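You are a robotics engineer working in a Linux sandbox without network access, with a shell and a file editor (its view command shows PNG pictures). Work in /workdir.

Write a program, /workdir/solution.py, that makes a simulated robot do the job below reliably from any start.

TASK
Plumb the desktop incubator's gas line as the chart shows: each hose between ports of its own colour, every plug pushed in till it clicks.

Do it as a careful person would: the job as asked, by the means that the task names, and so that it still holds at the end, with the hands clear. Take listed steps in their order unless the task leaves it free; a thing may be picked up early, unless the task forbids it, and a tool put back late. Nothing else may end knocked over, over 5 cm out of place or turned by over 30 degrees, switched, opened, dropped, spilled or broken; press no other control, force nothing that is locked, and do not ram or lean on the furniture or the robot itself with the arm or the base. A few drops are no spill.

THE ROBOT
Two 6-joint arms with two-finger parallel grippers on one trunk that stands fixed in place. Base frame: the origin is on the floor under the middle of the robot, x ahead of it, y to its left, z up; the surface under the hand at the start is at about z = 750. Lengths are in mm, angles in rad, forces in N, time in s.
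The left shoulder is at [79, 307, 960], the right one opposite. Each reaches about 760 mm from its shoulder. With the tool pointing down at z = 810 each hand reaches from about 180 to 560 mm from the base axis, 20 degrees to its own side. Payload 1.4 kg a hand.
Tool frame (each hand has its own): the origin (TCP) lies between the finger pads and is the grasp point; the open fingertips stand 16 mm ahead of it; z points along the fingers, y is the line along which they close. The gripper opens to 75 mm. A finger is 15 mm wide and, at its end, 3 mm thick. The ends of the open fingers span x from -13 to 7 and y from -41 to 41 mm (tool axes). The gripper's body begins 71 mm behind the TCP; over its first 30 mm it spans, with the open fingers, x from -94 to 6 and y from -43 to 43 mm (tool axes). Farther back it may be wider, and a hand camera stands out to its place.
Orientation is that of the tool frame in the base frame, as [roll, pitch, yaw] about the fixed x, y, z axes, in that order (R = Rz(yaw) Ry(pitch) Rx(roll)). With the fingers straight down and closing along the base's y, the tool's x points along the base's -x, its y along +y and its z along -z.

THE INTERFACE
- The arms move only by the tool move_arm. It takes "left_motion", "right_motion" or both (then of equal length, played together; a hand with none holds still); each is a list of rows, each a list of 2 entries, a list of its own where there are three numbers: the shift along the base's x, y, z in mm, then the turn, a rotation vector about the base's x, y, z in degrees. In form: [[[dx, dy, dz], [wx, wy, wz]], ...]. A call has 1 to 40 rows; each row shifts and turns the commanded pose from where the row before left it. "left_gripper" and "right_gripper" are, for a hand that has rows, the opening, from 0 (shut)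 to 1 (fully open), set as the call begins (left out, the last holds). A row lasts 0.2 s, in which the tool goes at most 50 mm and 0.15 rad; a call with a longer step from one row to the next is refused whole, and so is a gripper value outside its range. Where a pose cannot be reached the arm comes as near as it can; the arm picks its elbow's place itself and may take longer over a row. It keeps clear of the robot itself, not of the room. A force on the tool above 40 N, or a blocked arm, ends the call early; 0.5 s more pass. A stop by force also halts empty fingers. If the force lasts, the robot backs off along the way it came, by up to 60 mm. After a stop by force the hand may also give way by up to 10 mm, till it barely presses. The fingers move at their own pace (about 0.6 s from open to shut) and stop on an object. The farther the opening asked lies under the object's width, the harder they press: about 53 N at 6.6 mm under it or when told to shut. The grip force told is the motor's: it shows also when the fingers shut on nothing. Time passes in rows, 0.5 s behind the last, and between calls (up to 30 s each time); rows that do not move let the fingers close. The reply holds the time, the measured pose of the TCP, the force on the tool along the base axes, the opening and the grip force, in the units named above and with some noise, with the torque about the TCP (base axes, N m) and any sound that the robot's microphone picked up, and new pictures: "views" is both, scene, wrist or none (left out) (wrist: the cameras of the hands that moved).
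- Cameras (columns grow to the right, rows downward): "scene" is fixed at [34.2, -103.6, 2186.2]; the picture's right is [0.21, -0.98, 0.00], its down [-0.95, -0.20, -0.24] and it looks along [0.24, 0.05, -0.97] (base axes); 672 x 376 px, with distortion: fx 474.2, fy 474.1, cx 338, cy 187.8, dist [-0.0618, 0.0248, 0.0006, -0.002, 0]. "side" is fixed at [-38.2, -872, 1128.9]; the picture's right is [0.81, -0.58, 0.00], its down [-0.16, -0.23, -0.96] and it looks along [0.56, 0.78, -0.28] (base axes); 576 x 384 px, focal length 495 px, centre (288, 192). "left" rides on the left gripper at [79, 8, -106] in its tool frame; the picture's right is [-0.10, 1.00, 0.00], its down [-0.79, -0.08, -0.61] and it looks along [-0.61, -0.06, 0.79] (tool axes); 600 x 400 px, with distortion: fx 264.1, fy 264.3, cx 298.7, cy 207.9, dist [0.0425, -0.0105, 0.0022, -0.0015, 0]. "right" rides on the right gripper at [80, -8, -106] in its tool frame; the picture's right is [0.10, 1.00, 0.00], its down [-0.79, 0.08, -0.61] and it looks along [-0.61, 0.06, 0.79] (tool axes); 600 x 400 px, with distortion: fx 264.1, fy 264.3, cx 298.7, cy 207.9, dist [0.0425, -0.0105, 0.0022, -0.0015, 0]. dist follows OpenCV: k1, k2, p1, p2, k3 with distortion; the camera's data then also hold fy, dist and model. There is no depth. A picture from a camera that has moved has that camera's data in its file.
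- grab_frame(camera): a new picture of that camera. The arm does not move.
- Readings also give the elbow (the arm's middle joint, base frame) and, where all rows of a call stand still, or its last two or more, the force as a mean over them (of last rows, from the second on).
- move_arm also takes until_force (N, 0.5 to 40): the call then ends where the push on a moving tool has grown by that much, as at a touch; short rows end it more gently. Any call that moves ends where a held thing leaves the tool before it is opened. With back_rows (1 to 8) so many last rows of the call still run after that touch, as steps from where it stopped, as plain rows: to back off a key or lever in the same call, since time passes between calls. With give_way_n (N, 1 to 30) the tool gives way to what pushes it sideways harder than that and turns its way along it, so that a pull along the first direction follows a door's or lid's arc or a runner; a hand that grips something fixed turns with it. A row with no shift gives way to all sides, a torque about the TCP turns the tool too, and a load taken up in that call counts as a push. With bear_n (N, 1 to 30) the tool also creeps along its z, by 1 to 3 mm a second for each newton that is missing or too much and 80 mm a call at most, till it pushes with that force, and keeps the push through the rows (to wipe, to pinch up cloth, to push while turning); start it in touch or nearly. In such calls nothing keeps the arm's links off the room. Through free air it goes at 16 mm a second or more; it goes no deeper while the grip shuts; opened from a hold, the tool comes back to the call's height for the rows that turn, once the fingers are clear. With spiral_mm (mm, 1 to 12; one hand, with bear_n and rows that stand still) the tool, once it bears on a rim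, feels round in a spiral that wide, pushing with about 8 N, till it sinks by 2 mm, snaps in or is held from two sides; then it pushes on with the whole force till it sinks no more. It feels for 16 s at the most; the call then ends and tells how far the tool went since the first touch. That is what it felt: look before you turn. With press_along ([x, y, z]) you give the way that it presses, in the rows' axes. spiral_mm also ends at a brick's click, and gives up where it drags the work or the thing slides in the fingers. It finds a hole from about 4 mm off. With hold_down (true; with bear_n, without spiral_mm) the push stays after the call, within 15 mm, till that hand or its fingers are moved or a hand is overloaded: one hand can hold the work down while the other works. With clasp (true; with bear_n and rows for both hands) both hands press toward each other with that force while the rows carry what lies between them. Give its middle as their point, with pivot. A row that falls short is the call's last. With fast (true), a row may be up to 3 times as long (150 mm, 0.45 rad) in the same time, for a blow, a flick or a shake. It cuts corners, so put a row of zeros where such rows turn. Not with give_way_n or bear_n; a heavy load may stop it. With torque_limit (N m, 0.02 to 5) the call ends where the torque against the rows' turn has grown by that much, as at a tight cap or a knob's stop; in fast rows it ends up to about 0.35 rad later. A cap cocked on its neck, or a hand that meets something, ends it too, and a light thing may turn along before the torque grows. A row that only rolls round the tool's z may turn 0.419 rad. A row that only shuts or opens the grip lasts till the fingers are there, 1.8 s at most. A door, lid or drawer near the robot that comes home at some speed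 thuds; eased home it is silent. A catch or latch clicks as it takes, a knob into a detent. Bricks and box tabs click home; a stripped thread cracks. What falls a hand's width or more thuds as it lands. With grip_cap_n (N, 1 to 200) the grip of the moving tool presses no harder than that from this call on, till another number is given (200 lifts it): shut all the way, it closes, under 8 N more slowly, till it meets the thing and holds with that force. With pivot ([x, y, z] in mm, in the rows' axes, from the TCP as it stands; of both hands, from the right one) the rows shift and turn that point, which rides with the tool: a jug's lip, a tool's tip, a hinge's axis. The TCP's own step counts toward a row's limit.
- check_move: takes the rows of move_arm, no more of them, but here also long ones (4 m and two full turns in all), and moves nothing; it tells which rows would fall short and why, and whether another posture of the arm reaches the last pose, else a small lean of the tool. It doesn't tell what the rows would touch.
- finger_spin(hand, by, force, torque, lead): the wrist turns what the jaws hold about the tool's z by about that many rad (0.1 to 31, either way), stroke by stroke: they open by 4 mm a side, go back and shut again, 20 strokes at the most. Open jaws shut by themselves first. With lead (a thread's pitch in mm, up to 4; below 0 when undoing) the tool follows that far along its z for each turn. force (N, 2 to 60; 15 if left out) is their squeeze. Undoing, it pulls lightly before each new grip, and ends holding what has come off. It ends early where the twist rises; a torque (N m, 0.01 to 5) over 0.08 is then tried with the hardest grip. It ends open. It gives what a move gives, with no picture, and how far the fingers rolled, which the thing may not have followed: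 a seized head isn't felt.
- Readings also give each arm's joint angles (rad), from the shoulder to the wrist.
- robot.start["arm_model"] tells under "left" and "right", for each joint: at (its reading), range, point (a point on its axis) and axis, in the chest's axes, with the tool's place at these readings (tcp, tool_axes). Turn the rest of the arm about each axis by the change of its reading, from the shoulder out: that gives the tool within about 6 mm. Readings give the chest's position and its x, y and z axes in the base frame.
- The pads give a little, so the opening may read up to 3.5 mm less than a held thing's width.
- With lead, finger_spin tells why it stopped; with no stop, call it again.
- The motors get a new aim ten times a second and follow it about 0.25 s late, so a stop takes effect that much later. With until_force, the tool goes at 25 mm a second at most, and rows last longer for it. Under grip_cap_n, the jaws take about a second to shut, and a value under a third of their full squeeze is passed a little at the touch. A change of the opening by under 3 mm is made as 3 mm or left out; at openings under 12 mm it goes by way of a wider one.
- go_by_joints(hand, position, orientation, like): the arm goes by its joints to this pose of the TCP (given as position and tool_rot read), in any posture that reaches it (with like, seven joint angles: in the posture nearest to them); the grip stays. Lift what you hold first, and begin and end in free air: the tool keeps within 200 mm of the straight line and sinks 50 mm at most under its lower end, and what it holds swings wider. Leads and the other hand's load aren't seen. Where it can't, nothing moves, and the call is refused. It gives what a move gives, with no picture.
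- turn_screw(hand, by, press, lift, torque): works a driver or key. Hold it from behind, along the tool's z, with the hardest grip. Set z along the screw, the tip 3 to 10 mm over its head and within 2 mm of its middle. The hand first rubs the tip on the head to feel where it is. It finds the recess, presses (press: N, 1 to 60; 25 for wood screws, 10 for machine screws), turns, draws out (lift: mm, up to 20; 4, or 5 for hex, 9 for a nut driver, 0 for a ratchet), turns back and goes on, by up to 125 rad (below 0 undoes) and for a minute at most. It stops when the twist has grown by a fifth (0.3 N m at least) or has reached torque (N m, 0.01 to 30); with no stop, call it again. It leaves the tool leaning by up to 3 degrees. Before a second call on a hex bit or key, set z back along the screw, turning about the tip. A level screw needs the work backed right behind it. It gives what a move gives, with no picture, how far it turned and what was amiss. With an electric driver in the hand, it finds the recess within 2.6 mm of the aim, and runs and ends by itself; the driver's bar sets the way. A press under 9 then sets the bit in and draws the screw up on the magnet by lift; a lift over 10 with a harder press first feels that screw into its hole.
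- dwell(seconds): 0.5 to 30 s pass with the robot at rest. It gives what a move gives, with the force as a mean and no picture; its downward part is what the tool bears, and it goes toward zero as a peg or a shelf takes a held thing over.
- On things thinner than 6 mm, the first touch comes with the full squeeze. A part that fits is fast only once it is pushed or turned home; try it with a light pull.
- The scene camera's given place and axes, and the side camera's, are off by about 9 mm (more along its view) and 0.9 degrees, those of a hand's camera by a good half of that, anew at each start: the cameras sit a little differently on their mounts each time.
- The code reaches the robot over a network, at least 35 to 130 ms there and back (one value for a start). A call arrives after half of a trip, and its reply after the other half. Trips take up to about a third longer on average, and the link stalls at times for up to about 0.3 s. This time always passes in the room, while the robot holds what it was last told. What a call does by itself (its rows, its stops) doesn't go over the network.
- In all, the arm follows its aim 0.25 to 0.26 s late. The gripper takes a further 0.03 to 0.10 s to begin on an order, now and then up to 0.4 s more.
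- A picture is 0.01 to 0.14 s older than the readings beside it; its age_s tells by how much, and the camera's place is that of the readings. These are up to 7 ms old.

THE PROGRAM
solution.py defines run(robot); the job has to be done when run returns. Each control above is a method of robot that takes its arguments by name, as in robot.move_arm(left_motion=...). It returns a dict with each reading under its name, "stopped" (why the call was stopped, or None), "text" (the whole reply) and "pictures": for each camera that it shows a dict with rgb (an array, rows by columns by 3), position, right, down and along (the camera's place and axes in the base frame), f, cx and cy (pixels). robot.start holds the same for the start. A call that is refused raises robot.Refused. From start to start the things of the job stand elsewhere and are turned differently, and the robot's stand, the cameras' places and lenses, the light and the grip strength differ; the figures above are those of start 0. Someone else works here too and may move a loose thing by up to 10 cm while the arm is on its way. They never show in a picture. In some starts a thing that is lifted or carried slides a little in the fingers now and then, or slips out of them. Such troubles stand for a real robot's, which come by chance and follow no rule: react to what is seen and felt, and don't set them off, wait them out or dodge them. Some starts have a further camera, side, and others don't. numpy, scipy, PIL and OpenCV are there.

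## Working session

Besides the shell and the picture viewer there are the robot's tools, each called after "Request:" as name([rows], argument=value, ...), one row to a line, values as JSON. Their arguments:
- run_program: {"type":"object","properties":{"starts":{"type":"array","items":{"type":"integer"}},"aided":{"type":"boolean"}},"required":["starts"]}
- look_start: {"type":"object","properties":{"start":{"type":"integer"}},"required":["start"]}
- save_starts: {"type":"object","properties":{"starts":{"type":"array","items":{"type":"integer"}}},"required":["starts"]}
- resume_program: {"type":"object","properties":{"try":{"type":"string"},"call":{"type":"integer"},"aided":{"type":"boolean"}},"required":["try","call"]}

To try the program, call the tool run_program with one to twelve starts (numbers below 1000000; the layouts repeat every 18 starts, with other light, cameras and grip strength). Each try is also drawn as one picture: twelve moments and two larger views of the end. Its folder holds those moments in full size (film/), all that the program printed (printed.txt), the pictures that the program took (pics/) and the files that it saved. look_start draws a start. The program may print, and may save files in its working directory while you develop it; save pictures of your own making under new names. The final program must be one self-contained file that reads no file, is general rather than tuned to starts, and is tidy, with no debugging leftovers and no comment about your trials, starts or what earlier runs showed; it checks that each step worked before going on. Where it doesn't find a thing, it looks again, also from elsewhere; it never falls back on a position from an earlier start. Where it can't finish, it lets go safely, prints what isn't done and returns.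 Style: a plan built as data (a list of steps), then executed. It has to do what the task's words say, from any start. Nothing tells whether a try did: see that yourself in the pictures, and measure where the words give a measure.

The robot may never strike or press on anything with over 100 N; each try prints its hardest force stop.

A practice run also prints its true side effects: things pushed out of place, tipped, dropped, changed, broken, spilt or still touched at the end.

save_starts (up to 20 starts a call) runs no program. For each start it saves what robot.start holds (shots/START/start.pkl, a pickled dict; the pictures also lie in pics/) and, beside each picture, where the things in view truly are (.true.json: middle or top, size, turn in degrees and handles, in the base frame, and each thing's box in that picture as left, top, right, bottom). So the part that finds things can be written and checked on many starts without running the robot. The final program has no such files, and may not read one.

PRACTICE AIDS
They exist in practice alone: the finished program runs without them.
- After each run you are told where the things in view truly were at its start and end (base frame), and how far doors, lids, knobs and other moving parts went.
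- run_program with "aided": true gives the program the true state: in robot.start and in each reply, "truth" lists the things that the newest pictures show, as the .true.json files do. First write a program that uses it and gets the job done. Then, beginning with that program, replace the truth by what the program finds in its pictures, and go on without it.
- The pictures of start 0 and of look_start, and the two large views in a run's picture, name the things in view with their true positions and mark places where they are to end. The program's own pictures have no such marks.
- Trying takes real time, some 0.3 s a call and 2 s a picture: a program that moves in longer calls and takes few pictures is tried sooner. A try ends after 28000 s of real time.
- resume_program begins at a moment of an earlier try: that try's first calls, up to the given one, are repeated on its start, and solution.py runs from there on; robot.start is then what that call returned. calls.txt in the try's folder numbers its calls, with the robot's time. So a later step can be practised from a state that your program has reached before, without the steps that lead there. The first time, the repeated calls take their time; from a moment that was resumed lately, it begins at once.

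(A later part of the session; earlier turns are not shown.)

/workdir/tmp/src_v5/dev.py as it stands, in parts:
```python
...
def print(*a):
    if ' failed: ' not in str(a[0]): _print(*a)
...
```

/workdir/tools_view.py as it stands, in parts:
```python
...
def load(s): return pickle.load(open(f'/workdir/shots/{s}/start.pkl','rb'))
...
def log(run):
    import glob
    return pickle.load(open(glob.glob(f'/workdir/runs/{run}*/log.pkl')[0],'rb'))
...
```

View /workdir/tmp/a.png

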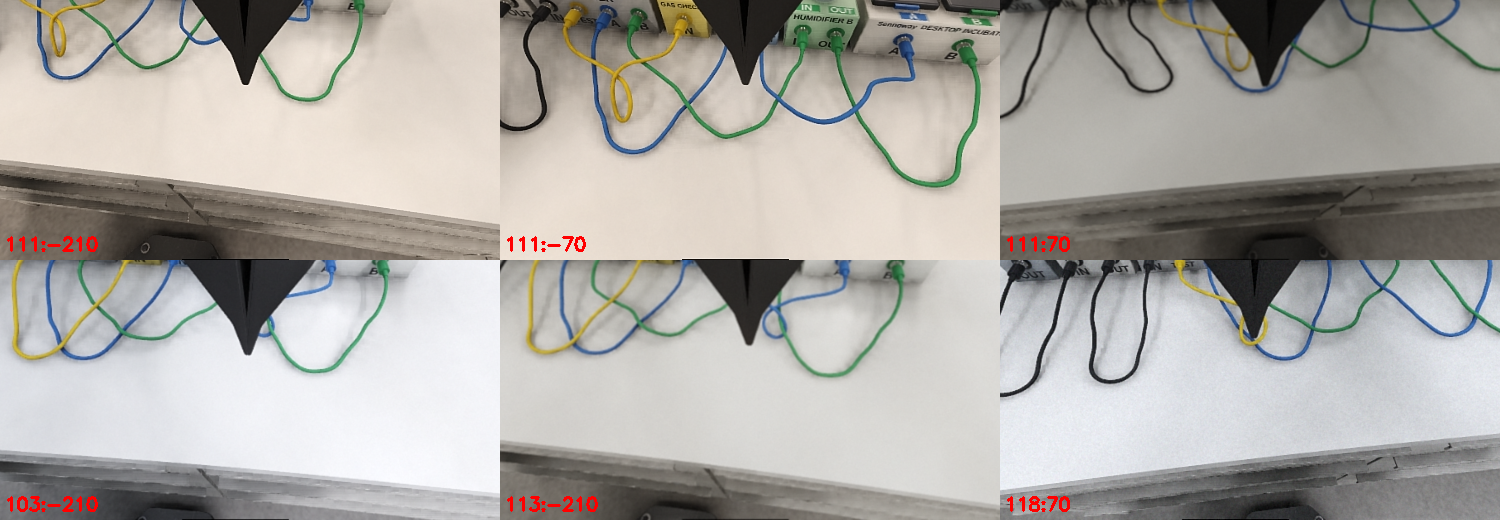

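```bash
cd /workdir && cat > stops.py <<'E'
from tools_view import *
import re
for name in sys.argv[1:]:
    L=pickle.load(open(f'runs/{name}/log.pkl','rb'))
    for i,l in enumerate(L):
        d=l['d']
        if d.get('stopped'):
            s='left' if 'left_motion' in l['k'] else 'right'
            print(name[9:],i,'PUSH' if l['k'].get('fast') else '',s[0],re.search(r'row (\d+)',d['stopped']).group(1),'/',len(l['k'][s+'_motion']),np.round(L[i-1]['d'][s+'_position']),np.round(d[s+'_position']),np.round(L[i-1]['d'][s+'_ft_force']),np.round(d[s+'_joint angles'],1)[[0,1,3,4,5]],d['stopped'][30:150] if '-t' in sys.argv or not l['k'].get('fast') else '')
E
python3 stops.py $(ls runs | grep -E "^02[47]")
```

```text
18 31 PUSH l 8 / 11 [474. 356. 794.] [480. 355. 795.] [-3. -1.  3.] [-0.2  0.5  2.   0.1  1.4] 
18 53 PUSH l 8 / 11 [472. 280. 794.] [477. 281. 795.] [-1. -1.  0.] [0.  0.5 2.  0.1 1.6] 
18 202 PUSH r 9 / 11 [ 474. -449.  795.] [ 479. -448.  795.] [-1.  0. -1.] [-0.4  0.6  1.9  0.2  1.3] 
18 241 PUSH r 9 / 11 [ 474. -279.  790.] [ 479. -279.  790.] [-4.  0.  5.] [ 0.   0.5  2.1 -0.1  1.6] 
18 298 PUSH l 9 / 11 [477. 226. 793.] [481. 226. 794.] [-3. -1.  4.] [0.2 0.5 2.  0.1 1.6] 
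19 32 PUSH l 8 / 11 [520. 328. 802.] [526. 328. 802.] [-1.  1. -0.] [-0.1  0.6  1.9  0.1  1.5] 
19 53 PUSH l 8 / 11 [521. 407. 802.] [527. 406. 803.] [-2. -0.  4.] [-0.3  0.6  1.8  0.1  1.4] 
19 74 PUSH r 8 / 11 [ 524. -226.  806.] [ 530. -227.  807.] [-1.  0.  4.] [0.2 0.6 1.8 0.1 1.6] 
19 184 PUSH l 9 / 11 [519. 162. 800.] [521. 162. 800.] [-2. -0.  3.] [0.3 0.6 1.8 0.1 1.7] 
19 185 PUSH l 8 / 11 [521. 162. 800.] [525. 163. 801.] [-0. -0.  1.] [0.3 0.6 1.8 0.1 1.7] 
19 208 PUSH r 9 / 11 [512.  82. 795.] [515.  80. 788.] [ 4.  5. -1.] [0.7 1.2 0.8 0.7 1.9] 
19 374  l 2 / 4 [459. 282. 768.] [463. 280. 768.] [-7.  0.  9.] [ 0.1  0.5  2.2 -0.1  1.7] the force on the tool passed its limit at 40 N (the readings are from after the stop); the commanded pose is now the mea
19 379 PUSH l 8 / 11 [522. 272. 801.] [528. 273. 803.] [-1. -1. -0.] [0.1 0.6 1.9 0.1 1.6] 
19 418 PUSH l 9 / 11 [521. 207. 801.] [526. 210. 802.] [-0. -0.  3.] [0.2 0.6 1.9 0.1 1.7] 
25 50 PUSH l 8 / 11 [523. 428. 804.] [529. 428. 804.] [2. 1. 1.] [-0.3  0.7  1.7  0.2  1.4] 
25 71 PUSH r 9 / 11 [ 524. -128.  799.] [ 529. -129.  800.] [-4. -1. -0.] [0.4 0.7 1.6 0.2 1.7] 
25 95 PUSH r 8 / 11 [ 518. -308.  800.] [ 520. -308.  801.] [-4. -1.  2.] [-0.   0.6  1.9  0.1  1.5] 
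25 96 PUSH r 8 / 11 [ 520. -308.  801.] [ 522. -307.  802.] [ 1. -0. -1.] [-0.   0.6  1.9  0.1  1.5] 
25 140 PUSH r 8 / 11 [513. -76. 800.] [515. -78. 801.] [-1.  1.  1.] [0.5 0.8 1.6 0.3 1.8] 
25 217 PUSH r 8 / 11 [ 520. -224.  800.] [ 526. -224.  800.] [-1.  0. -2.] [0.2 0.6 1.8 0.1 1.6] 
25 259 PUSH l 8 / 11 [517. 313. 803.] [518. 313. 804.] [-1. -0.  1.] [-0.   0.6  1.9  0.1  1.6] 
25 260 PUSH l 8 / 11 [518. 313. 804.] [520. 314. 805.] [ 0. -0. -0.] [-0.   0.6  1.9  0.1  1.6] 
25 494 PUSH l 9 / 11 [529.  96. 805.] [532.  98. 805.] [-1.  0.  3.] [0.5 0.7 1.6 0.2 1.8] 
29 31 PUSH l 8 / 11 [472. 277. 796.] [477. 279. 797.] [-2. -0.  4.] [0.1 0.5 2.1 0.  1.6] 
29 71 PUSH r 8 / 11 [ 474. -229.  794.] [ 479. -230.  795.] [-1. -0.  1.] [0.2 0.5 2.  0.1 1.7] 
29 112 PUSH r 8 / 11 [ 472. -172.  795.] [ 478. -172.  796.] [ 0.  0. -2.] [0.3 0.5 2.  0.1 1.8] 
29 148  r 2 / 4 [ 412. -306.  762.] [ 415. -306.  763.] [-7. -2.  9.] [-0.   0.4  2.3 -0.2  1.5]  the force on the tool passed its limit at 40 N (the readings are from after the stop); the commanded pose is now the me
29 291 PUSH r 9 / 11 [ 472. -123.  794.] [ 476. -124.  795.] [-2. -0.  4.] [0.5 0.6 1.9 0.1 1.8] 
29 380 PUSH r 9 / 11 [ 475. -278.  793.] [ 480. -278.  794.] [-0.  0.  1.] [ 0.1  0.5  2.1 -0.1  1.6] 
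29 525 PUSH l 8 / 11 [473. 223. 796.] [477. 224. 798.] [-1.  1.  1.] [0.2 0.5 2.  0.1 1.7] 
29 564 PUSH l 9 / 11 [471. 160. 797.] [476. 161. 797.] [-0. -0. -0.] [0.4 0.5 2.  0.1 1.8] 
31 50 PUSH l 8 / 11 [523. 330. 808.] [526. 328. 809.] [-3. -0.  1.] [-0.1  0.6  1.9  0.   1.5] 
31 205 PUSH r 9 / 11 [ 523. -405.  800.] [ 529. -402.  800.] [-1.  2.  1.] [-0.2  0.7  1.8  0.2  1.4] 
31 335 PUSH r 9 / 11 [ 523. -323.  797.] [ 529. -321.  798.] [-2.  2. -1.] [-0.1  0.6  2.  -0.1  1.5] 
32 48  l 2 / 4 [511. 396. 767.] [516. 399. 768.] [-8. -2.  8.] [-0.2  0.7  1.9  0.   1.5] the force on the tool passed its limit at 40 N (the readings are from after the stop); the commanded pose is now the mea
32 75 PUSH l 8 / 11 [519. 321. 798.] [524. 321. 800.] [-4.  0.  4.] [-0.   0.6  1.9  0.1  1.6] 
32 116 PUSH l 9 / 11 [521. 166. 801.] [526. 166. 802.] [-2.  0.  4.] [0.3 0.7 1.7 0.2 1.8] 
32 195 PUSH l 9 / 11 [520. 211. 799.] [525. 213. 800.] [-2. -1.  3.] [0.2 0.6 1.8 0.1 1.7] 
32 212  r 1 / 4 [ 440. -217.  777.] [ 448. -216.  777.] [-7. -1.  9.] [ 0.3  0.5  2.3 -0.2  1.8]  the force on the tool passed its limit at 40 N (the readings are from after the stop); the commanded pose is now the me
32 218 PUSH r 9 / 11 [ 522. -357.  811.] [ 528. -355.  812.] [-0. -0.  2.] [-0.1  0.6  1.9 -0.   1.5] 
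32 236  r 4 / 4 [ 455. -181.  777.] [ 461. -181.  780.] [-8. -2.  7.] [ 0.2  0.5  2.1 -0.1  1.3]  the force on the tool passed its limit at 40 N (the readings are from after the stop); the commanded pose is now the me
32 240 PUSH r 9 / 11 [ 521. -172.  811.] [ 526. -173.  812.] [-1.  0.  5.] [0.3 0.6 1.9 0.  1.7] 
32 258  r 1 / 4 [ 382. -100.  776.] [390. -97. 778.] [-5. -2.  9.] [ 0.6  0.5  2.2 -0.   1.9]  the force on the tool passed its limit at 40 N (the readings are from after the stop); the commanded pose is now the me
32 259  r 1 / 16 [390. -97. 778.] [388. -97. 779.] [-1.  1.  0.] [ 0.6  0.5  2.2 -0.   1.9]  the force on the tool passed its limit at 40 N (the readings are from after the stop); the commanded pose is now the me
32 316 PUSH r 9 / 11 [ 522. -121.  812.] [ 527. -123.  813.] [-1.  0.  3.] [0.4 0.7 1.7 0.1 1.8] 
32 334  r 4 / 4 [ 476. -278.  777.] [ 483. -277.  779.] [-6. -1.  7.] [ 0.1  0.5  2.2 -0.2  1.6]  the force on the tool passed its limit at 40 N (the readings are from after the stop); the commanded pose is now the me
34 31 PUSH l 9 / 11 [471. 171. 789.] [478. 174. 790.] [-0.  2. -2.] [0.3 0.6 1.9 0.2 1.7] 
34 126 PUSH r 8 / 11 [ 469. -273.  804.] [ 475. -273.  804.] [-1.  0.  3.] [ 0.1  0.4  2.1 -0.   1.6] 
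34 165 PUSH l 9 / 11 [471. 217. 787.] [476. 218. 787.] [-5.  0.  6.] [0.2 0.5 2.  0.  1.7] 
34 187 PUSH l 9 / 11 [473. 450. 791.] [479. 449. 791.] [-2. -2.  0.] [-0.4  0.6  1.8  0.2  1.3] 
34 226 PUSH r 8 / 11 [ 472. -355.  802.] [ 477. -353.  804.] [ 0. -0.  4.] [-0.2  0.4  2.1 -0.   1.5] 
34 265 PUSH r 8 / 11 [ 474. -176.  802.] [ 479. -177.  803.] [-3. -0.  2.] [ 0.3  0.5  2.1 -0.   1.7] 
34 303 PUSH l 9 / 11 [471. 322. 789.] [477. 320. 790.] [2. 0. 3.] [-0.1  0.5  2.   0.1  1.5] 
34 326 PUSH l 8 / 11 [468. 263. 787.] [469. 263. 788.] [ 0. -0.  5.] [0.1 0.5 2.  0.2 1.6] 
34 327 PUSH l 8 / 11 [469. 263. 788.] [471. 263. 789.] [-1. -0.  1.] [0.1 0.5 2.  0.2 1.6] 
34 331 PUSH l 8 / 11 [469. 262. 782.] [469. 262. 783.] [-10.  -1.  13.] [0.1 0.5 2.1 0.  1.6] 
34 332 PUSH l 8 / 11 [469. 262. 783.] [471. 263. 784.] [-3. -0.  4.] [ 0.1  0.5  2.1 -0.   1.6] 
34 338 PUSH l 8 / 11 [469. 261. 786.] [470. 263. 788.] [-4. -0.  9.] [0.1 0.5 2.  0.1 1.6] 
34 339 PUSH l 8 / 11 [470. 263. 788.] [472. 262. 788.] [-1.  0.  2.] [0.1 0.5 2.  0.1 1.6] 
34 345 PUSH l 8 / 11 [469. 262. 782.] [470. 262. 783.] [-6. -0.  9.] [ 0.1  0.5  2.1 -0.1  1.6] 
34 346 PUSH l 8 / 11 [470. 262. 783.] [471. 263. 784.] [-3. -0.  3.] [ 0.1  0.5  2.1 -0.1  1.6] 
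34 350 PUSH l 7 / 10 [469. 262. 777.] [470. 262. 778.] [-10.  -1.   8.] [ 0.1  0.5  2.3 -0.3  1.6] 
34 351 PUSH l 8 / 11 [470. 262. 778.] [470. 262. 779.] [-4. -1.  4.] [ 0.1  0.5  2.3 -0.3  1.6] 
34 373 PUSH l 9 / 11 [470. 262. 785.] [472. 263. 786.] [-2. -2.  3.] [0.1 0.5 2.1 0.  1.6] 
34 374 PUSH l 8 / 11 [472. 263. 786.] [474. 263. 788.] [-2. -1.  2.] [0.1 0.5 2.  0.1 1.6] 
34 379 PUSH l 7 / 10 [473. 263. 777.] [476. 263. 778.] [-8.  0.  9.] [ 0.1  0.5  2.2 -0.2  1.6] 
34 380 PUSH l 8 / 11 [476. 263. 778.] [476. 263. 778.] [-3. -1.  4.] [ 0.1  0.5  2.2 -0.2  1.6] 
35 89 PUSH r 8 / 11 [ 474. -225.  803.] [ 477. -226.  804.] [-2. -1. -0.] [0.2 0.5 2.1 0.  1.7] 
35 111 PUSH l 9 / 11 [473. 272. 788.] [478. 273. 788.] [-0. -0.  4.] [0.1 0.5 2.  0.1 1.7] 
35 153 PUSH l 9 / 11 [475. 123. 792.] [481. 123. 792.] [-2.  1.  1.] [0.5 0.7 1.8 0.3 1.9] 
35 229 PUSH r 9 / 11 [ 473. -175.  803.] [ 478. -176.  804.] [-0.  0.  2.] [0.3 0.5 2.  0.  1.8] 
101 115 PUSH r 8 / 11 [ 472. -230.  795.] [ 477. -231.  796.] [-0.  0.  2.] [0.2 0.5 2.  0.1 1.7] 
101 319 PUSH l 8 / 11 [461. 220. 796.] [464. 222. 796.] [-1.  1. -1.] [0.2 0.5 2.1 0.  1.7] 
101 320 PUSH l 8 / 11 [464. 222. 796.] [467. 222. 796.] [ 0. -1. -1.] [0.2 0.5 2.1 0.  1.7] 
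103 36  l 4 / 4 [450. 430. 776.] [456. 432. 777.] [-7. -1.  8.] [-0.3  0.5  2.2 -0.2  1.5] the force on the tool passed its limit at 40 N (the readings are from after the stop); the commanded pose is now the mea
103 41 PUSH l 9 / 11 [524. 410. 810.] [529. 408. 811.] [ 0. -0.  2.] [-0.3  0.6  1.8  0.1  1.4] 
103 136 PUSH l 9 / 11 [517. 108. 808.] [520. 109. 809.] [-0.  1.  4.] [0.4 0.7 1.7 0.1 1.8] 
103 137 PUSH l 8 / 11 [520. 109. 809.] [526. 110. 810.] [ 0. -1.  3.] [0.4 0.7 1.7 0.1 1.8] 
103 177 PUSH r 8 / 11 [ 522. -178.  798.] [ 527. -178.  799.] [-2.  0.  3.] [0.3 0.6 1.8 0.1 1.7] 
103 199 PUSH r 8 / 11 [ 523. -226.  801.] [ 529. -227.  802.] [0. 0. 1.] [0.2 0.6 1.8 0.1 1.7] 
103 276 PUSH l 8 / 11 [521. 156. 810.] [526. 157. 811.] [-2.  0.  3.] [0.3 0.6 1.8 0.1 1.7] 
103 298 PUSH r 9 / 11 [ 522. -322.  799.] [ 526. -321.  800.] [-2.  0.  3.] [-0.1  0.6  2.  -0.1  1.5] 
103 324 PUSH r 9 / 11 [ 518. -119.  798.] [ 523. -120.  799.] [-1. -1.  4.] [0.4 0.7 1.7 0.2 1.8] 
104 40 PUSH l 9 / 11 [523. 458. 800.] [528. 456. 801.] [-1. -0.  3.] [-0.4  0.7  1.7  0.2  1.4] 
104 82 PUSH l 8 / 11 [522. 321. 800.] [526. 321. 801.] [-3.  0.  1.] [-0.   0.6  1.9  0.1  1.6] 
104 123 PUSH l 9 / 11 [520. 165. 800.] [525. 166. 801.] [-2.  0.  3.] [0.3 0.7 1.8 0.2 1.8] 
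104 323 PUSH r 8 / 11 [ 520. -272.  811.] [ 524. -273.  812.] [ 0. -0.  0.] [ 0.1  0.5  2.  -0.1  1.6] 
107 79 PUSH l 8 / 11 [473. 272. 789.] [478. 273. 789.] [-2. -1.  3.] [0.1 0.5 2.  0.1 1.7] 
107 177 PUSH r 9 / 11 [ 465. -174.  804.] [ 470. -176.  804.] [-1.  1.  3.] [ 0.3  0.5  2.1 -0.   1.8] 
107 199 PUSH r 9 / 11 [ 475. -115.  806.] [ 478. -117.  806.] [-1.  0.  4.] [0.5 0.6 1.8 0.2 1.8] 
107 200 PUSH r 8 / 11 [ 478. -117.  806.] [ 481. -117.  807.] [-0.  1.  2.] [0.5 0.6 1.8 0.2 1.8] 
107 221 PUSH r 9 / 11 [ 475. -322.  800.] [ 479. -321.  802.] [-2.  1.  3.] [-0.   0.4  2.2 -0.2  1.5] 
107 306 PUSH l 9 / 11 [472.   8. 790.] [474.   9. 790.] [-2.  1. -0.] [0.7 0.9 1.4 0.5 2. ] 
107 332 PUSH l 9 / 11 [474. 167. 789.] [478. 168. 790.] [-2. -0.  4.] [0.4 0.6 1.9 0.1 1.8] 
109 58 PUSH l 8 / 11 [521. 409. 802.] [526. 407. 803.] [-1. -0.  2.] [-0.3  0.6  1.8  0.1  1.4] 
109 177 PUSH l 9 / 11 [522. 162. 800.] [525. 162. 802.] [-2.  0. -1.] [0.3 0.7 1.8 0.1 1.7] 
109 236 PUSH r 9 / 11 [ 520. -224.  804.] [ 522. -226.  805.] [ 2. -0.  1.] [ 0.2  0.6  1.9 -0.   1.7] 
109 237 PUSH r 8 / 11 [ 522. -226.  805.] [ 527. -227.  807.] [-1.  2.  0.] [ 0.2  0.6  1.9 -0.   1.7] 
109 266 PUSH r 8 / 11 [ 514. -404.  805.] [ 517. -403.  807.] [-0.  0. -2.] [-0.3  0.6  1.9  0.   1.4] 
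109 267 PUSH r 8 / 11 [ 517. -403.  807.] [ 519. -403.  806.] [-0.  0.  1.] [-0.3  0.6  1.9 -0.   1.4] 
109 352 PUSH l 9 / 11 [518. 210. 800.] [523. 210. 801.] [ 1. -2.  4.] [0.2 0.6 1.9 0.1 1.7] 
111 40 PUSH l 8 / 11 [521. 374. 793.] [527. 373. 793.] [-2. -0.  3.] [-0.2  0.7  1.7  0.3  1.5] 
111 84 PUSH l 8 / 11 [522. -15. 792.] [524. -14. 792.] [-0.  0.  0.] [0.7 1.1 1.  0.7 1.9] 
111 160 PUSH r 9 / 11 [ 523. -129.  799.] [ 528. -130.  799.] [1. 1. 2.] [0.4 0.7 1.6 0.2 1.8] 
111 202 PUSH r 8 / 11 [ 522. -273.  798.] [ 527. -273.  799.] [-2.  0.  0.] [0.1 0.6 1.8 0.1 1.6] 
111 302 PUSH l 8 / 11 [520. 259. 792.] [526. 261. 793.] [-1.  0.  2.] [0.1 0.7 1.8 0.2 1.7] 
111 340 PUSH r 8 / 11 [ 524. -351.  798.] [ 530. -351.  798.] [0. 1. 2.] [-0.1  0.6  1.8  0.1  1.5] 
111 362 PUSH r 9 / 11 [ 515. -178.  795.] [ 518. -178.  796.] [-2. -0.  6.] [0.3 0.6 1.9 0.1 1.7] 
111 363 PUSH r 8 / 11 [ 518. -178.  796.] [ 521. -178.  797.] [-2.  2.  2.] [0.3 0.6 1.9 0.  1.7] 
113 76 PUSH l 8 / 11 [519. 276. 795.] [520. 276. 796.] [-3. -0.  4.] [0.  0.7 1.7 0.3 1.6] 
113 77 PUSH l 8 / 11 [520. 276. 796.] [522. 276. 796.] [-1. -0.  2.] [0.  0.6 1.8 0.2 1.6] 
113 101 PUSH l 9 / 11 [523. 273. 797.] [526. 275. 798.] [-2. -0.  2.] [ 0.1  0.6  2.  -0.   1.6] 
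113 124 PUSH l 8 / 11 [523. 211. 798.] [526. 214. 799.] [-2.  1. -0.] [0.2 0.7 1.7 0.2 1.6] 
113 145 PUSH l 9 / 11 [522. 120. 798.] [527. 121. 798.] [ 1. -1.  6.] [0.4 0.7 1.6 0.2 1.7] 
113 297  l 2 / 17 [372. 357. 767.] [374. 357. 767.] [-7.  0. 12.] [-0.3  0.3  2.5 -0.1  1.3] the force on the tool passed its limit at 40 N (the readings are from after the stop); the commanded pose is now the mea
113 376 PUSH l 9 / 11 [520. 330. 797.] [525. 329. 799.] [-5. -0.  5.] [-0.1  0.6  1.9 -0.   1.5] 
113 416 PUSH r 8 / 11 [ 524. -325.  806.] [ 530. -322.  808.] [-1.  0.  0.] [-0.1  0.6  1.9  0.1  1.5] 
113 443 PUSH r 9 / 11 [ 512. -116.  805.] [ 518. -117.  806.] [-3. -1.  4.] [0.4 0.7 1.8 0.1 1.8] 
115 39 PUSH l 9 / 11 [521. 507. 803.] [526. 506. 803.] [-1. -2. -2.] [-0.5  0.8  1.6  0.3  1.3] 
115 79 PUSH r 8 / 11 [ 521. -303.  800.] [ 527. -303.  801.] [-4. -0.  5.] [-0.   0.6  1.8  0.1  1.5] 
115 137 PUSH l 9 / 11 [521. 168. 804.] [526. 168. 805.] [-0. -1. -0.] [0.3 0.7 1.8 0.2 1.8] 
115 185 PUSH r 8 / 11 [ 518. -223.  798.] [ 523. -224.  800.] [-1.  0.  3.] [0.2 0.6 1.9 0.1 1.6] 
115 202  l 2 / 4 [454. 260. 770.] [461. 260. 771.] [-8. -0.  9.] [ 0.1  0.5  2.2 -0.1  1.7] the force on the tool passed its limit at 40 N (the readings are from after the stop); the commanded pose is now the mea
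115 223  l 4 / 4 [463. 215. 769.] [469. 215. 770.] [-7.  2.  8.] [0.1 0.6 2.1 0.  1.3] the force on the tool passed its limit at 40 N (the readings are from after the stop); the commanded pose is now the mea
115 229 PUSH l 8 / 11 [516. 312. 798.] [517. 312. 800.] [-0.  0.  1.] [-0.   0.6  2.   0.   1.6] 
115 230 PUSH l 8 / 11 [517. 312. 800.] [518. 312. 800.] [ 1. -0. -0.] [-0.   0.6  2.  -0.   1.6] 
115 269 PUSH l 8 / 11 [515. 215. 801.] [520. 216. 803.] [-3.  0.  2.] [0.2 0.6 1.9 0.1 1.7] 
118 132 PUSH r 9 / 11 [ 523. -403.  800.] [ 528. -402.  801.] [-0.  0.  3.] [-0.2  0.6  1.8  0.1  1.4] 
118 154 PUSH r 8 / 11 [ 525. -227.  799.] [ 529. -228.  800.] [ 0. -0. -0.] [0.2 0.6 1.8 0.1 1.7] 
118 214 PUSH r 9 / 11 [ 520. -179.  798.] [ 525. -179.  799.] [-2.  0.  1.] [0.3 0.6 1.8 0.1 1.7] 
118 240 PUSH r 9 / 11 [ 523. -120.  800.] [ 528. -121.  801.] [-1. -1.  3.] [0.4 0.7 1.6 0.3 1.8] 
118 261 PUSH r 8 / 11 [ 519. -322.  799.] [ 524. -321.  800.] [-1.  0.  1.] [-0.1  0.6  1.9  0.1  1.5] 
118 282 PUSH l 8 / 11 [524. 162. 803.] [529. 163. 804.] [-2. -0.  4.] [0.3 0.7 1.7 0.2 1.7] 
120 40 PUSH l 8 / 11 [521. 376. 791.] [528. 376. 792.] [-3. -1. -1.] [-0.2  0.7  1.6  0.4  1.5] 
120 62 PUSH l 8 / 11 [520. 451. 791.] [527. 450. 793.] [-0. -0.  2.] [-0.3  0.8  1.5  0.5  1.4] 
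120 103 PUSH l 8 / 11 [523. 263. 790.] [527. 263. 790.] [-4. -2.  3.] [0.1 0.7 1.8 0.2 1.6] 
120 124 PUSH l 9 / 11 [519. 173. 789.] [524. 173. 789.] [ 0. -1.  4.] [0.3 0.7 1.7 0.2 1.7] 
120 165 PUSH r 9 / 11 [ 524. -122.  806.] [ 528. -124.  807.] [-1.  0.  3.] [0.4 0.7 1.7 0.2 1.8] 
120 228 PUSH l 9 / 11 [520. 215. 790.] [526. 218. 791.] [ 0.  1. -0.] [0.2 0.7 1.8 0.2 1.7] 
120 245  r 4 / 4 [ 452. -292.  772.] [ 455. -292.  772.] [-7.  1.  7.] [ 0.1  0.5  2.2 -0.2  1.7]  the force on the tool passed its limit at 40 N (the readings are from after the stop); the commanded pose is now the me
```

```bash
cd /workdir && ls && cat build.sh && wc -l src/*.py && cat src/f_job.py
```

```text
__pycache__
align.py
allsc.py
b2.py
b3.py
b4.py
b5.py
b6.py
b7.py
ba.py
bk.py
bk2.py
body.py
build.sh
cr.py
cz.py
drift.py
dry.py
e1.py
e10.py
e11.py
e12.py
e13.py
e14.py
e15.py
e16.py
e2.py
e3.py
e3base.py
e4.py
e5.py
e6.py
e7.py
e8.py
e9.py
ed.py
eg.py
er.py
exp_base.py
fake.py
fin.py
fitk.py
fitk2.py
geo.py
hp.py
hp2.py
hp3.py
hv.py
kin.py
lag.py
lastv.py
nn.py
ov.py
pg.py
pics
r2.py
re2.py
reach.py
rect.py
replay.py
rod.py
rs.py
runs
sc.py
sfm.py
shots
solution.py
sp.py
src
st8.py
st9.py
start0
stops.py
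sv.py
t1.py
t2.py
t3.py
t4.py
t5.py
t6.py
t7.py
t8.py
tips.py
tmp
tools_view.py
tr1.py
tt.py
u.py
wv.py
#!/bin/sh
cd /workdir && cat src/a_motion.py src/b_view.py src/c_plugs.py src/c_scene.py src/d_arm.py src/e_plan.py src/f_job.py src/dev.py > solution.py && python3 -m py_compile solution.py
   99 src/a_motion.py
  385 src/b_view.py
  146 src/c_plugs.py
  241 src/c_scene.py
  151 src/d_arm.py
   41 src/dev.py
  342 src/e_plan.py
  318 src/f_job.py
 1723 total


# ---------------------------------------------------------------- the job

# Poses to look from, for the left hand and mirrored for the right: x, y, z, heading and lean in degrees.
SURVEY = [(290, 420, 980, 0, 0), (290, 250, 980, 0, 0), (290, 80, 980, 0, 0),
          (420, 150, 900, 20, 35), (430, 130, 920, 0, 35), (430, 350, 920, -25, 35)]
STATIONS = {"left": [(275, 70), (380, 210), (275, 350), (370, 490)],
            "right": [(350, -70), (275, -210), (380, -350), (275, -490)]}
ABOVE = 965.0
EMPTY = 0.65                                        # shut fingers read less than this on nothing
OFFERS = [(0, 1), (0, 4), (-2.5, 0), (2.5, 1), (1, 8)]     # tries at a port: mm higher, degrees nose up
PUSHES = (26, 31, 36)                               # N
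ROUNDS = 70


class Job:
    def __init__(self, robot):
        self.robot = robot
        self.calibration = Calibration({side: Chain(robot.start, side) for side in STATIONS})
        self.arms, self.busy, self.planner = {}, None, None
        self.grasp = self.tip = self.axis = None    # what is held, and the plug's tip and axis in the tool frame
        for side in STATIONS:
            self.arms[side] = Arm(robot, side, self.calibration, self.arms)
        self.history, self.trail = [], []           # the plans that have not seated their plug yet; the way carried

    def heard(self, sound):
        """How often a sound has been heard: a plug goes in with a snap, and comes out with a pop."""
        return sum(arm.sounds.count(sound) for arm in self.arms.values())

    def hover(self, arm, x, y, **options):
        """Brings an empty hand to a place high over the table."""
        arm.go((np.array([x, y, ABOVE]), tool(0, 0)), **options)

    def park(self, arm):
        x, y = STATIONS[arm.side][-1]
        if abs(arm.pose()[0][1] - y) > 30 or arm.pose()[0][2] < ABOVE - 30:
            self.hover(arm, x, y)

    def use(self, arm):
        if self.busy not in (None, arm):
            self.park(self.busy)
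        self.busy = arm

    def find_ports(self, shift):
        """Looks at the devices from the survey's poses, shifted; returns the pictures if they show the whole row."""
        views = []
        self.calibration.reset()
        for arm in self.arms.values():
            self.use(arm)
            taken = []
            for x, y, z, heading, lean in SURVEY:
                arm.go((np.array([x, arm.sign * y, z]) + shift, tool(arm.sign * np.radians(heading), np.radians(lean))), grip=1.0, views="wrist")
                taken.append(arm.view())
            self.calibration.add_fingertips(taken)
            for k in (4, 3, 5, 2, 1, 0):
                self.calibration.register(taken[k])
            note("  ports", [len(view.seen) for view in taken])
            if sum(len(view.seen) >= 3 for view in taken) < 3:
                return None
            views += taken
        return views if len({port for view in views for port in view.seen}) >= len(PORTS) - 1 else None

    def survey(self):
        """Finds the ports, the table's edges and the errors of the arms' readings."""
        views = next(filter(None, map(self.find_ports, (0 * X, 25 * (Z - X - Y), 25 * (Z + Y)))), None)
        if not views:
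            raise Failed("the devices' ports are not to be seen")
        groups = []
        for view in views:
            self.calibration.pose(view)
        for view, plug in Scene(views, self.calibration).sightings:
            if plug.score > 0.82:
                near = [g for g in groups if g[0][1].colour == plug.colour and abs(g[0][1].heading - plug.heading) < 0.25
                        and np.linalg.norm(np.mean([p.place for _, p in g], 0) - plug.place) < 25]
                if not near:
                    groups.append([(view, plug)])
                elif len(near) == 1:
                    near[0].append((view, plug))
        for group in groups:
            if 1 < len(group) == len({view for view, _ in group}):
                self.calibration.add_mark([(view, plug.place) for view, plug in group])
        self.calibration.solve(4)
        for view in views:
            self.calibration.pose(view)
        self.calibration.find_edges(views + self.look_over())
        for view in views:
            view.rgb = view.free = None
        note("survey", len(groups), self.calibration.state[:3], self.calibration.edges)

    def look_over(self, elsewhere=0):
        """Pictures from all along the table."""
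        views = []
        for arm in sorted(self.arms.values(), key=lambda arm: arm is not self.busy):
            for x, y in STATIONS[arm.side][::1 if arm is self.busy else -1]:
                self.use(arm)
                self.hover(arm, 650 - x if elsewhere % 2 else x, y - 25 * arm.sign * (elsewhere // 2 % 2), grip=0.0, views="wrist")
                views.append(arm.look())
                arm.anchor()
        return views

    def scan(self):
        """Looks over the table, from elsewhere after each look that gave no plan; returns the hoses."""
        views = self.look_over(self.history.count([]))
        scene = Scene(views, self.calibration)
        for port in list(self.calibration.plugged):
            scene.shown[port] = round(float(scene.plug_shown(port)), 2)
            if scene.plug_shown(port) < (0.9 if self.heard("pop") else 0.6):
                note("LOST", PORTS[port])
                self.calibration.plugged.remove(port)
        KEEP.append((len(LOG), [(v.index, v.side, v.place, v.axes) for v in views], self.calibration.state.copy(), set(self.calibration.plugged), slim(self.history), self.calibration.edges))
        hoses = scene.hoses()
        note("   hoses", scene.costs, min([v for v in scene.shown.values() if v is not None], default=None))
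        return hoses

    def part(self, grasp):
        """Comes down with shut fingers beside the hoses that hang over a spot, and gets there beneath them."""
        arm, frame = grasp.arm, grasp.frame
        entry, behind = (grasp.beside(offset) - frame @ FINGERTIP for offset in (grasp.entry, grasp.entry.real))
        arm.grip(0)
        arm.go((entry - 50 * frame[:, 2], frame), (entry, frame), (behind, frame), step=8)
        note("  part", turn(-Z * grasp.heading) @ (arm.pose()[0] - behind))
        arm.grip(grasp.gap / 75)
        arm.go((grasp.spot - frame @ (FINGERTIP + 12 * Z), frame), step=6, views="wrist")

    def touch_down(self, grasp):
        """Sets the fingertips on the table at the grasp's spot; returns how far they missed it."""
        bias, way = np.zeros(3), (12 if grasp.entry else 24) * grasp.frame[:, 2]
        for _ in range(3):
            miss = grasp.arm.land(FINGERTIP, grasp.spot + bias, grasp.frame, way, -2.5 * Z) - grasp.spot
            local = turn(-Z * grasp.heading) @ miss
            note("  down", local)
            if abs(local[0]) < (7.5 if grasp.link else 2.5) and abs(local[1]) < 3.5:
                break
            bias[:2] -= 0.7 * miss[:2]
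        return local

    def take(self, grasp):
        arm, plug = grasp.arm, grasp.hose.plugs[0]
        note("TAKE", plug.colour, arm.side, plug.place[:2], round(np.degrees(plug.heading)), f"link {grasp.link}" * bool(grasp.link), "flip" * bool(grasp.flip), "lean", round(np.degrees(grasp.lean)), "gap", float(grasp.gap), f"skew {grasp.skew}" * bool(grasp.skew), f"entry {grasp.entry}" * bool(grasp.entry), "t", arm.reply["t"])
        self.use(arm)
        frame = grasp.frame
        near = grasp.spot - frame @ (FINGERTIP + 62 * Z)
        arm.go((self.over(near, 900, 80), frame), (near, frame), grip=grasp.gap / 75, views="wrist")
        view, dip = arm.look(), 0.0
        if not grasp.link:
            seen = refit_plug(view, plug)
            note("  pre", turn(-Z * plug.heading) @ (seen.place - plug.place), round(np.degrees(seen.heading - plug.heading)), f"{round(seen.score, 2)}" + f"/dip{round(np.degrees(seen.dip))}" * bool(seen.dip))
            if seen.score < 0.45:
                raise Failed("the plug is no longer where it was")
            if seen.score > SURE:
                moved, dip = grasp.to(flat(seen.place), seen.heading + grasp.skew), seen.dip * (grasp.lean >= LEAN and not grasp.flip)
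                grasp = next(filter(self.planner.fits, [replace(moved, lean=grasp.lean - dip), moved]), grasp.to(flat(seen.place), grasp.heading))
        if grasp.entry:
            self.part(grasp)
        miss = self.touch_down(grasp)
        if miss[2] > 3.5 or np.linalg.norm(miss[:2]) > (10 if grasp.link else 6):
            raise Failed("something is in the fingers' way")
        arm.grip(0)
        note("  gap", arm.gap)
        position, frame = arm.pose()
        level = frame.T @ along(grasp.heading) * [1, 0, 1]
        level /= np.linalg.norm(level)
        self.axis = turn(Y * dip) @ level
        self.tip = FINGERTIP + np.cross(level, Y) * (plug_height(dip) - TABLE) + level * (1.5 - miss[0]) + PLUG_TIP * self.axis
        self.grasp, self.trail = grasp, []
        self.check_hold()

    def check_hold(self):
        low, high = (EMPTY, 8) if self.grasp.link else (12.5, 17)
        if not low < self.grasp.arm.gap < high:
            self.trail = self.trail if self.grasp.arm.gap > EMPTY else []
            raise Failed("the fingers do not hold what they should")

    def over(self, point, height, room):
        """A place at this height over a point, or behind it where that is too near the devices."""
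        return np.r_[point[0] - max(0, room - self.calibration.room(point)), point[1], height]

    def carry(self, goal, goal_frame, detour=0.0, height=CARRY_HEIGHT, **options):
        """Draws what is held back from under whatever lies on it and lifts it over the hoses to a pose."""
        grasp = self.grasp
        position, frame = grasp.arm.pose()
        back, near = position - grasp.retreat * along(grasp.heading) + 8 * Z, self.over(goal, height, grasp.room)
        path = [(back, frame), (self.over(back, height, grasp.room), frame), (near + detour * Y, goal_frame),
                (near, goal_frame), (goal, goal_frame)]
        self.trail = [(position + 8 * Z, frame), path[1], path[3], path[4]]
        grasp.arm.go(*path, step=20, **options)
        self.check_hold()
        if np.linalg.norm(grasp.arm.pose()[0] - goal) > 20:
            raise Failed("the hose holds the hand back")

    def lay(self, grasp, height):
        note("LAY", (grasp.spot + LINK * max(0, grasp.link - 0.5) * along(grasp.heading))[:2], round(np.degrees(grasp.heading)), f"h{height - TABLE:.0f}" * int(height > CARRY_HEIGHT))
        self.carry(grasp.spot - grasp.frame @ FINGERTIP + 22 * Z, grasp.frame, height=height)
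        grasp.arm.land(FINGERTIP, grasp.spot + 2 * Z * bool(grasp.link), grasp.frame, -16 * Z, -1.0 * Z)
        self.let_go(grasp.arm)

    def let_go(self, arm):
        """Opens the fingers, takes the hand up and away, and makes sure that nothing came along."""
        self.grasp = None
        position, frame = arm.pose()
        near = position - 60 * frame[:, 2]
        for opening in (0.42, 0.7, 1.0):
            arm.grip(opening)
            arm.go((near, frame), (self.over(near, 895, 80), frame), step=15)
            arm.grip(0)
            if arm.gap < EMPTY:
                return
            note("  STUCK", arm.gap)
            arm.go((position - 20 * frame[:, 2], frame), step=15)
        arm.grip(1.0)
        arm.go((near, frame), (self.over(near, 895, 80), frame), step=15)

    def sight(self, arm, learn):
        """Looks at the held plug before its port; returns the lean at which it points straight at it."""
        view = arm.look(learn)
        tip, axis, score = held_plug(view, self.calibration.mount(view), self.tip - PLUG_TIP * self.axis, self.axis)
        view.rgb = view.free = None
        note("  stand", len(view.seen), arm.gap, tool(0, LEAN) @ (tip - self.tip), "lean", round(np.degrees(np.arctan2(axis[2], -axis[0]))), round(score, 2))
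        if score > 1.1:
            self.tip, self.axis = tip, axis
        lean = np.arctan2(self.axis[2], -self.axis[0])
        if not -0.15 < lean - LEAN < 0.36:
            raise Failed("the plug has turned in the fingers")
        return lean

    def offer(self, arm, goal, frame):
        """Brings the plug's tip into touch with its port."""
        ahead, bias = along(self.calibration.heading), np.zeros(3)
        for _ in range(3):
            miss = arm.land(self.tip, goal + bias, frame, 12 * ahead, 2.5 * ahead) - goal
            note("  land", miss)
            short, miss = -miss @ ahead, miss - ahead * (miss @ ahead)
            self.check_hold()
            if short > 12 or np.linalg.norm(miss) > 14:
                raise Failed("the hose holds the hand back")
            if np.linalg.norm(miss) < 1.5 + 0.7 * (short < -2.5):
                break
            bias -= 0.6 * miss

    def push(self, arm, frame, peak):
        """Pushes the plug along its port, and eases off again."""
        ahead = along(self.calibration.heading)
        before, q = (arm.joints(arm.pose()[0] + depth * ahead, frame) for depth in (0, 4))
        lag, spring = FRICTION * np.clip((q - before) / 0.004, -1, 1), arm.spring(q, self.tip, ahead - 0.1 * Z)
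        reply = arm.follow([q + lag + force * spring for force in (4, 8, 12, 16, peak, peak, 12, 2)] + [q], fast=True)
        position, frame = arm.pose()
        note("  push", peak, reply.get("heard"), bool(reply["stopped"]), position + frame @ self.tip - self.goal)

    def seat(self, port, detour):
        note("SEAT", PORTS[port], "%+d" % detour * bool(detour))
        arm, heading, clicks = self.grasp.arm, self.calibration.heading, self.heard("snap")
        frame = tool(heading, max(LEAN, self.grasp.lean))
        stand = self.calibration.port(port) - 22 * along(heading)
        self.carry(stand - frame @ self.tip, frame, detour, views="wrist")
        for attempt, (up, tilt) in enumerate(OFFERS):
            if attempt:
                arm.go((stand - frame @ self.tip, frame), step=8, views="wrist")
            frame = tool(heading, self.sight(arm, learn=not attempt) + np.radians(tilt))
            self.goal = self.calibration.port(port)
            self.offer(arm, self.calibration.port(port) + up * Z, frame)
            for peak in PUSHES:
                if self.heard("snap") == clicks:
                    self.push(arm, frame, peak)
            if self.heard("snap") > clicks:
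                self.calibration.plugged.add(port)
                self.history = [plan for plan in self.history if plan and plan[0][1].hose.ports[0] != port]
                return self.let_go(arm)
        raise Failed("the plug did not click")

    def recover(self):
        """Takes what the hand holds back the way it came, and lets go."""
        with suppress(Failed):
            if self.grasp and self.trail:
                self.busy.go(*self.trail[::-1], step=20)
        with suppress(Failed):
            self.let_go(self.busy)

    def plumb(self):
        """Looks, plans and acts, round by round, till the pictures show every port plugged."""
        for _ in range(ROUNDS):
            hoses = self.scan()
            if len(self.calibration.plugged) == len(PORTS):
                return
            self.planner = Planner(hoses, self.calibration, self.arms, self.history)
            steps = self.planner.steps()
            self.history.append(steps)
            if self.history.count([]) > 4:
                raise Failed("no hose that is left can be found and reached")
            if not self.execute(steps):
                self.recover()
        raise Failed("too many tries were in vain")

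    def withdraw(self):
        for arm in sorted(self.arms.values(), key=lambda arm: arm is not self.busy):
            self.park(arm)

    def execute(self, steps):
        """Runs steps till one fails; returns whether all of them worked."""
        for action, *arguments in steps:
            try:
                getattr(self, action)(*arguments)
            except Failed as error:
                note("FAILED", repr(error))
                print(f"{action} failed: {error}")
                return False
        return True


PLAN = [("withdraw",), ("survey",), ("plumb",), ("withdraw",)]


def run(robot):
    job = Job(robot)
    if not job.execute(PLAN):
        job.execute(PLAN[-1:])
    missing = [name for port, name in enumerate(PORTS) if port not in job.calibration.plugged]
    print(f"Not done: no plug in {', '.join(missing)}." if missing else "Every plug has clicked into its port.")
```

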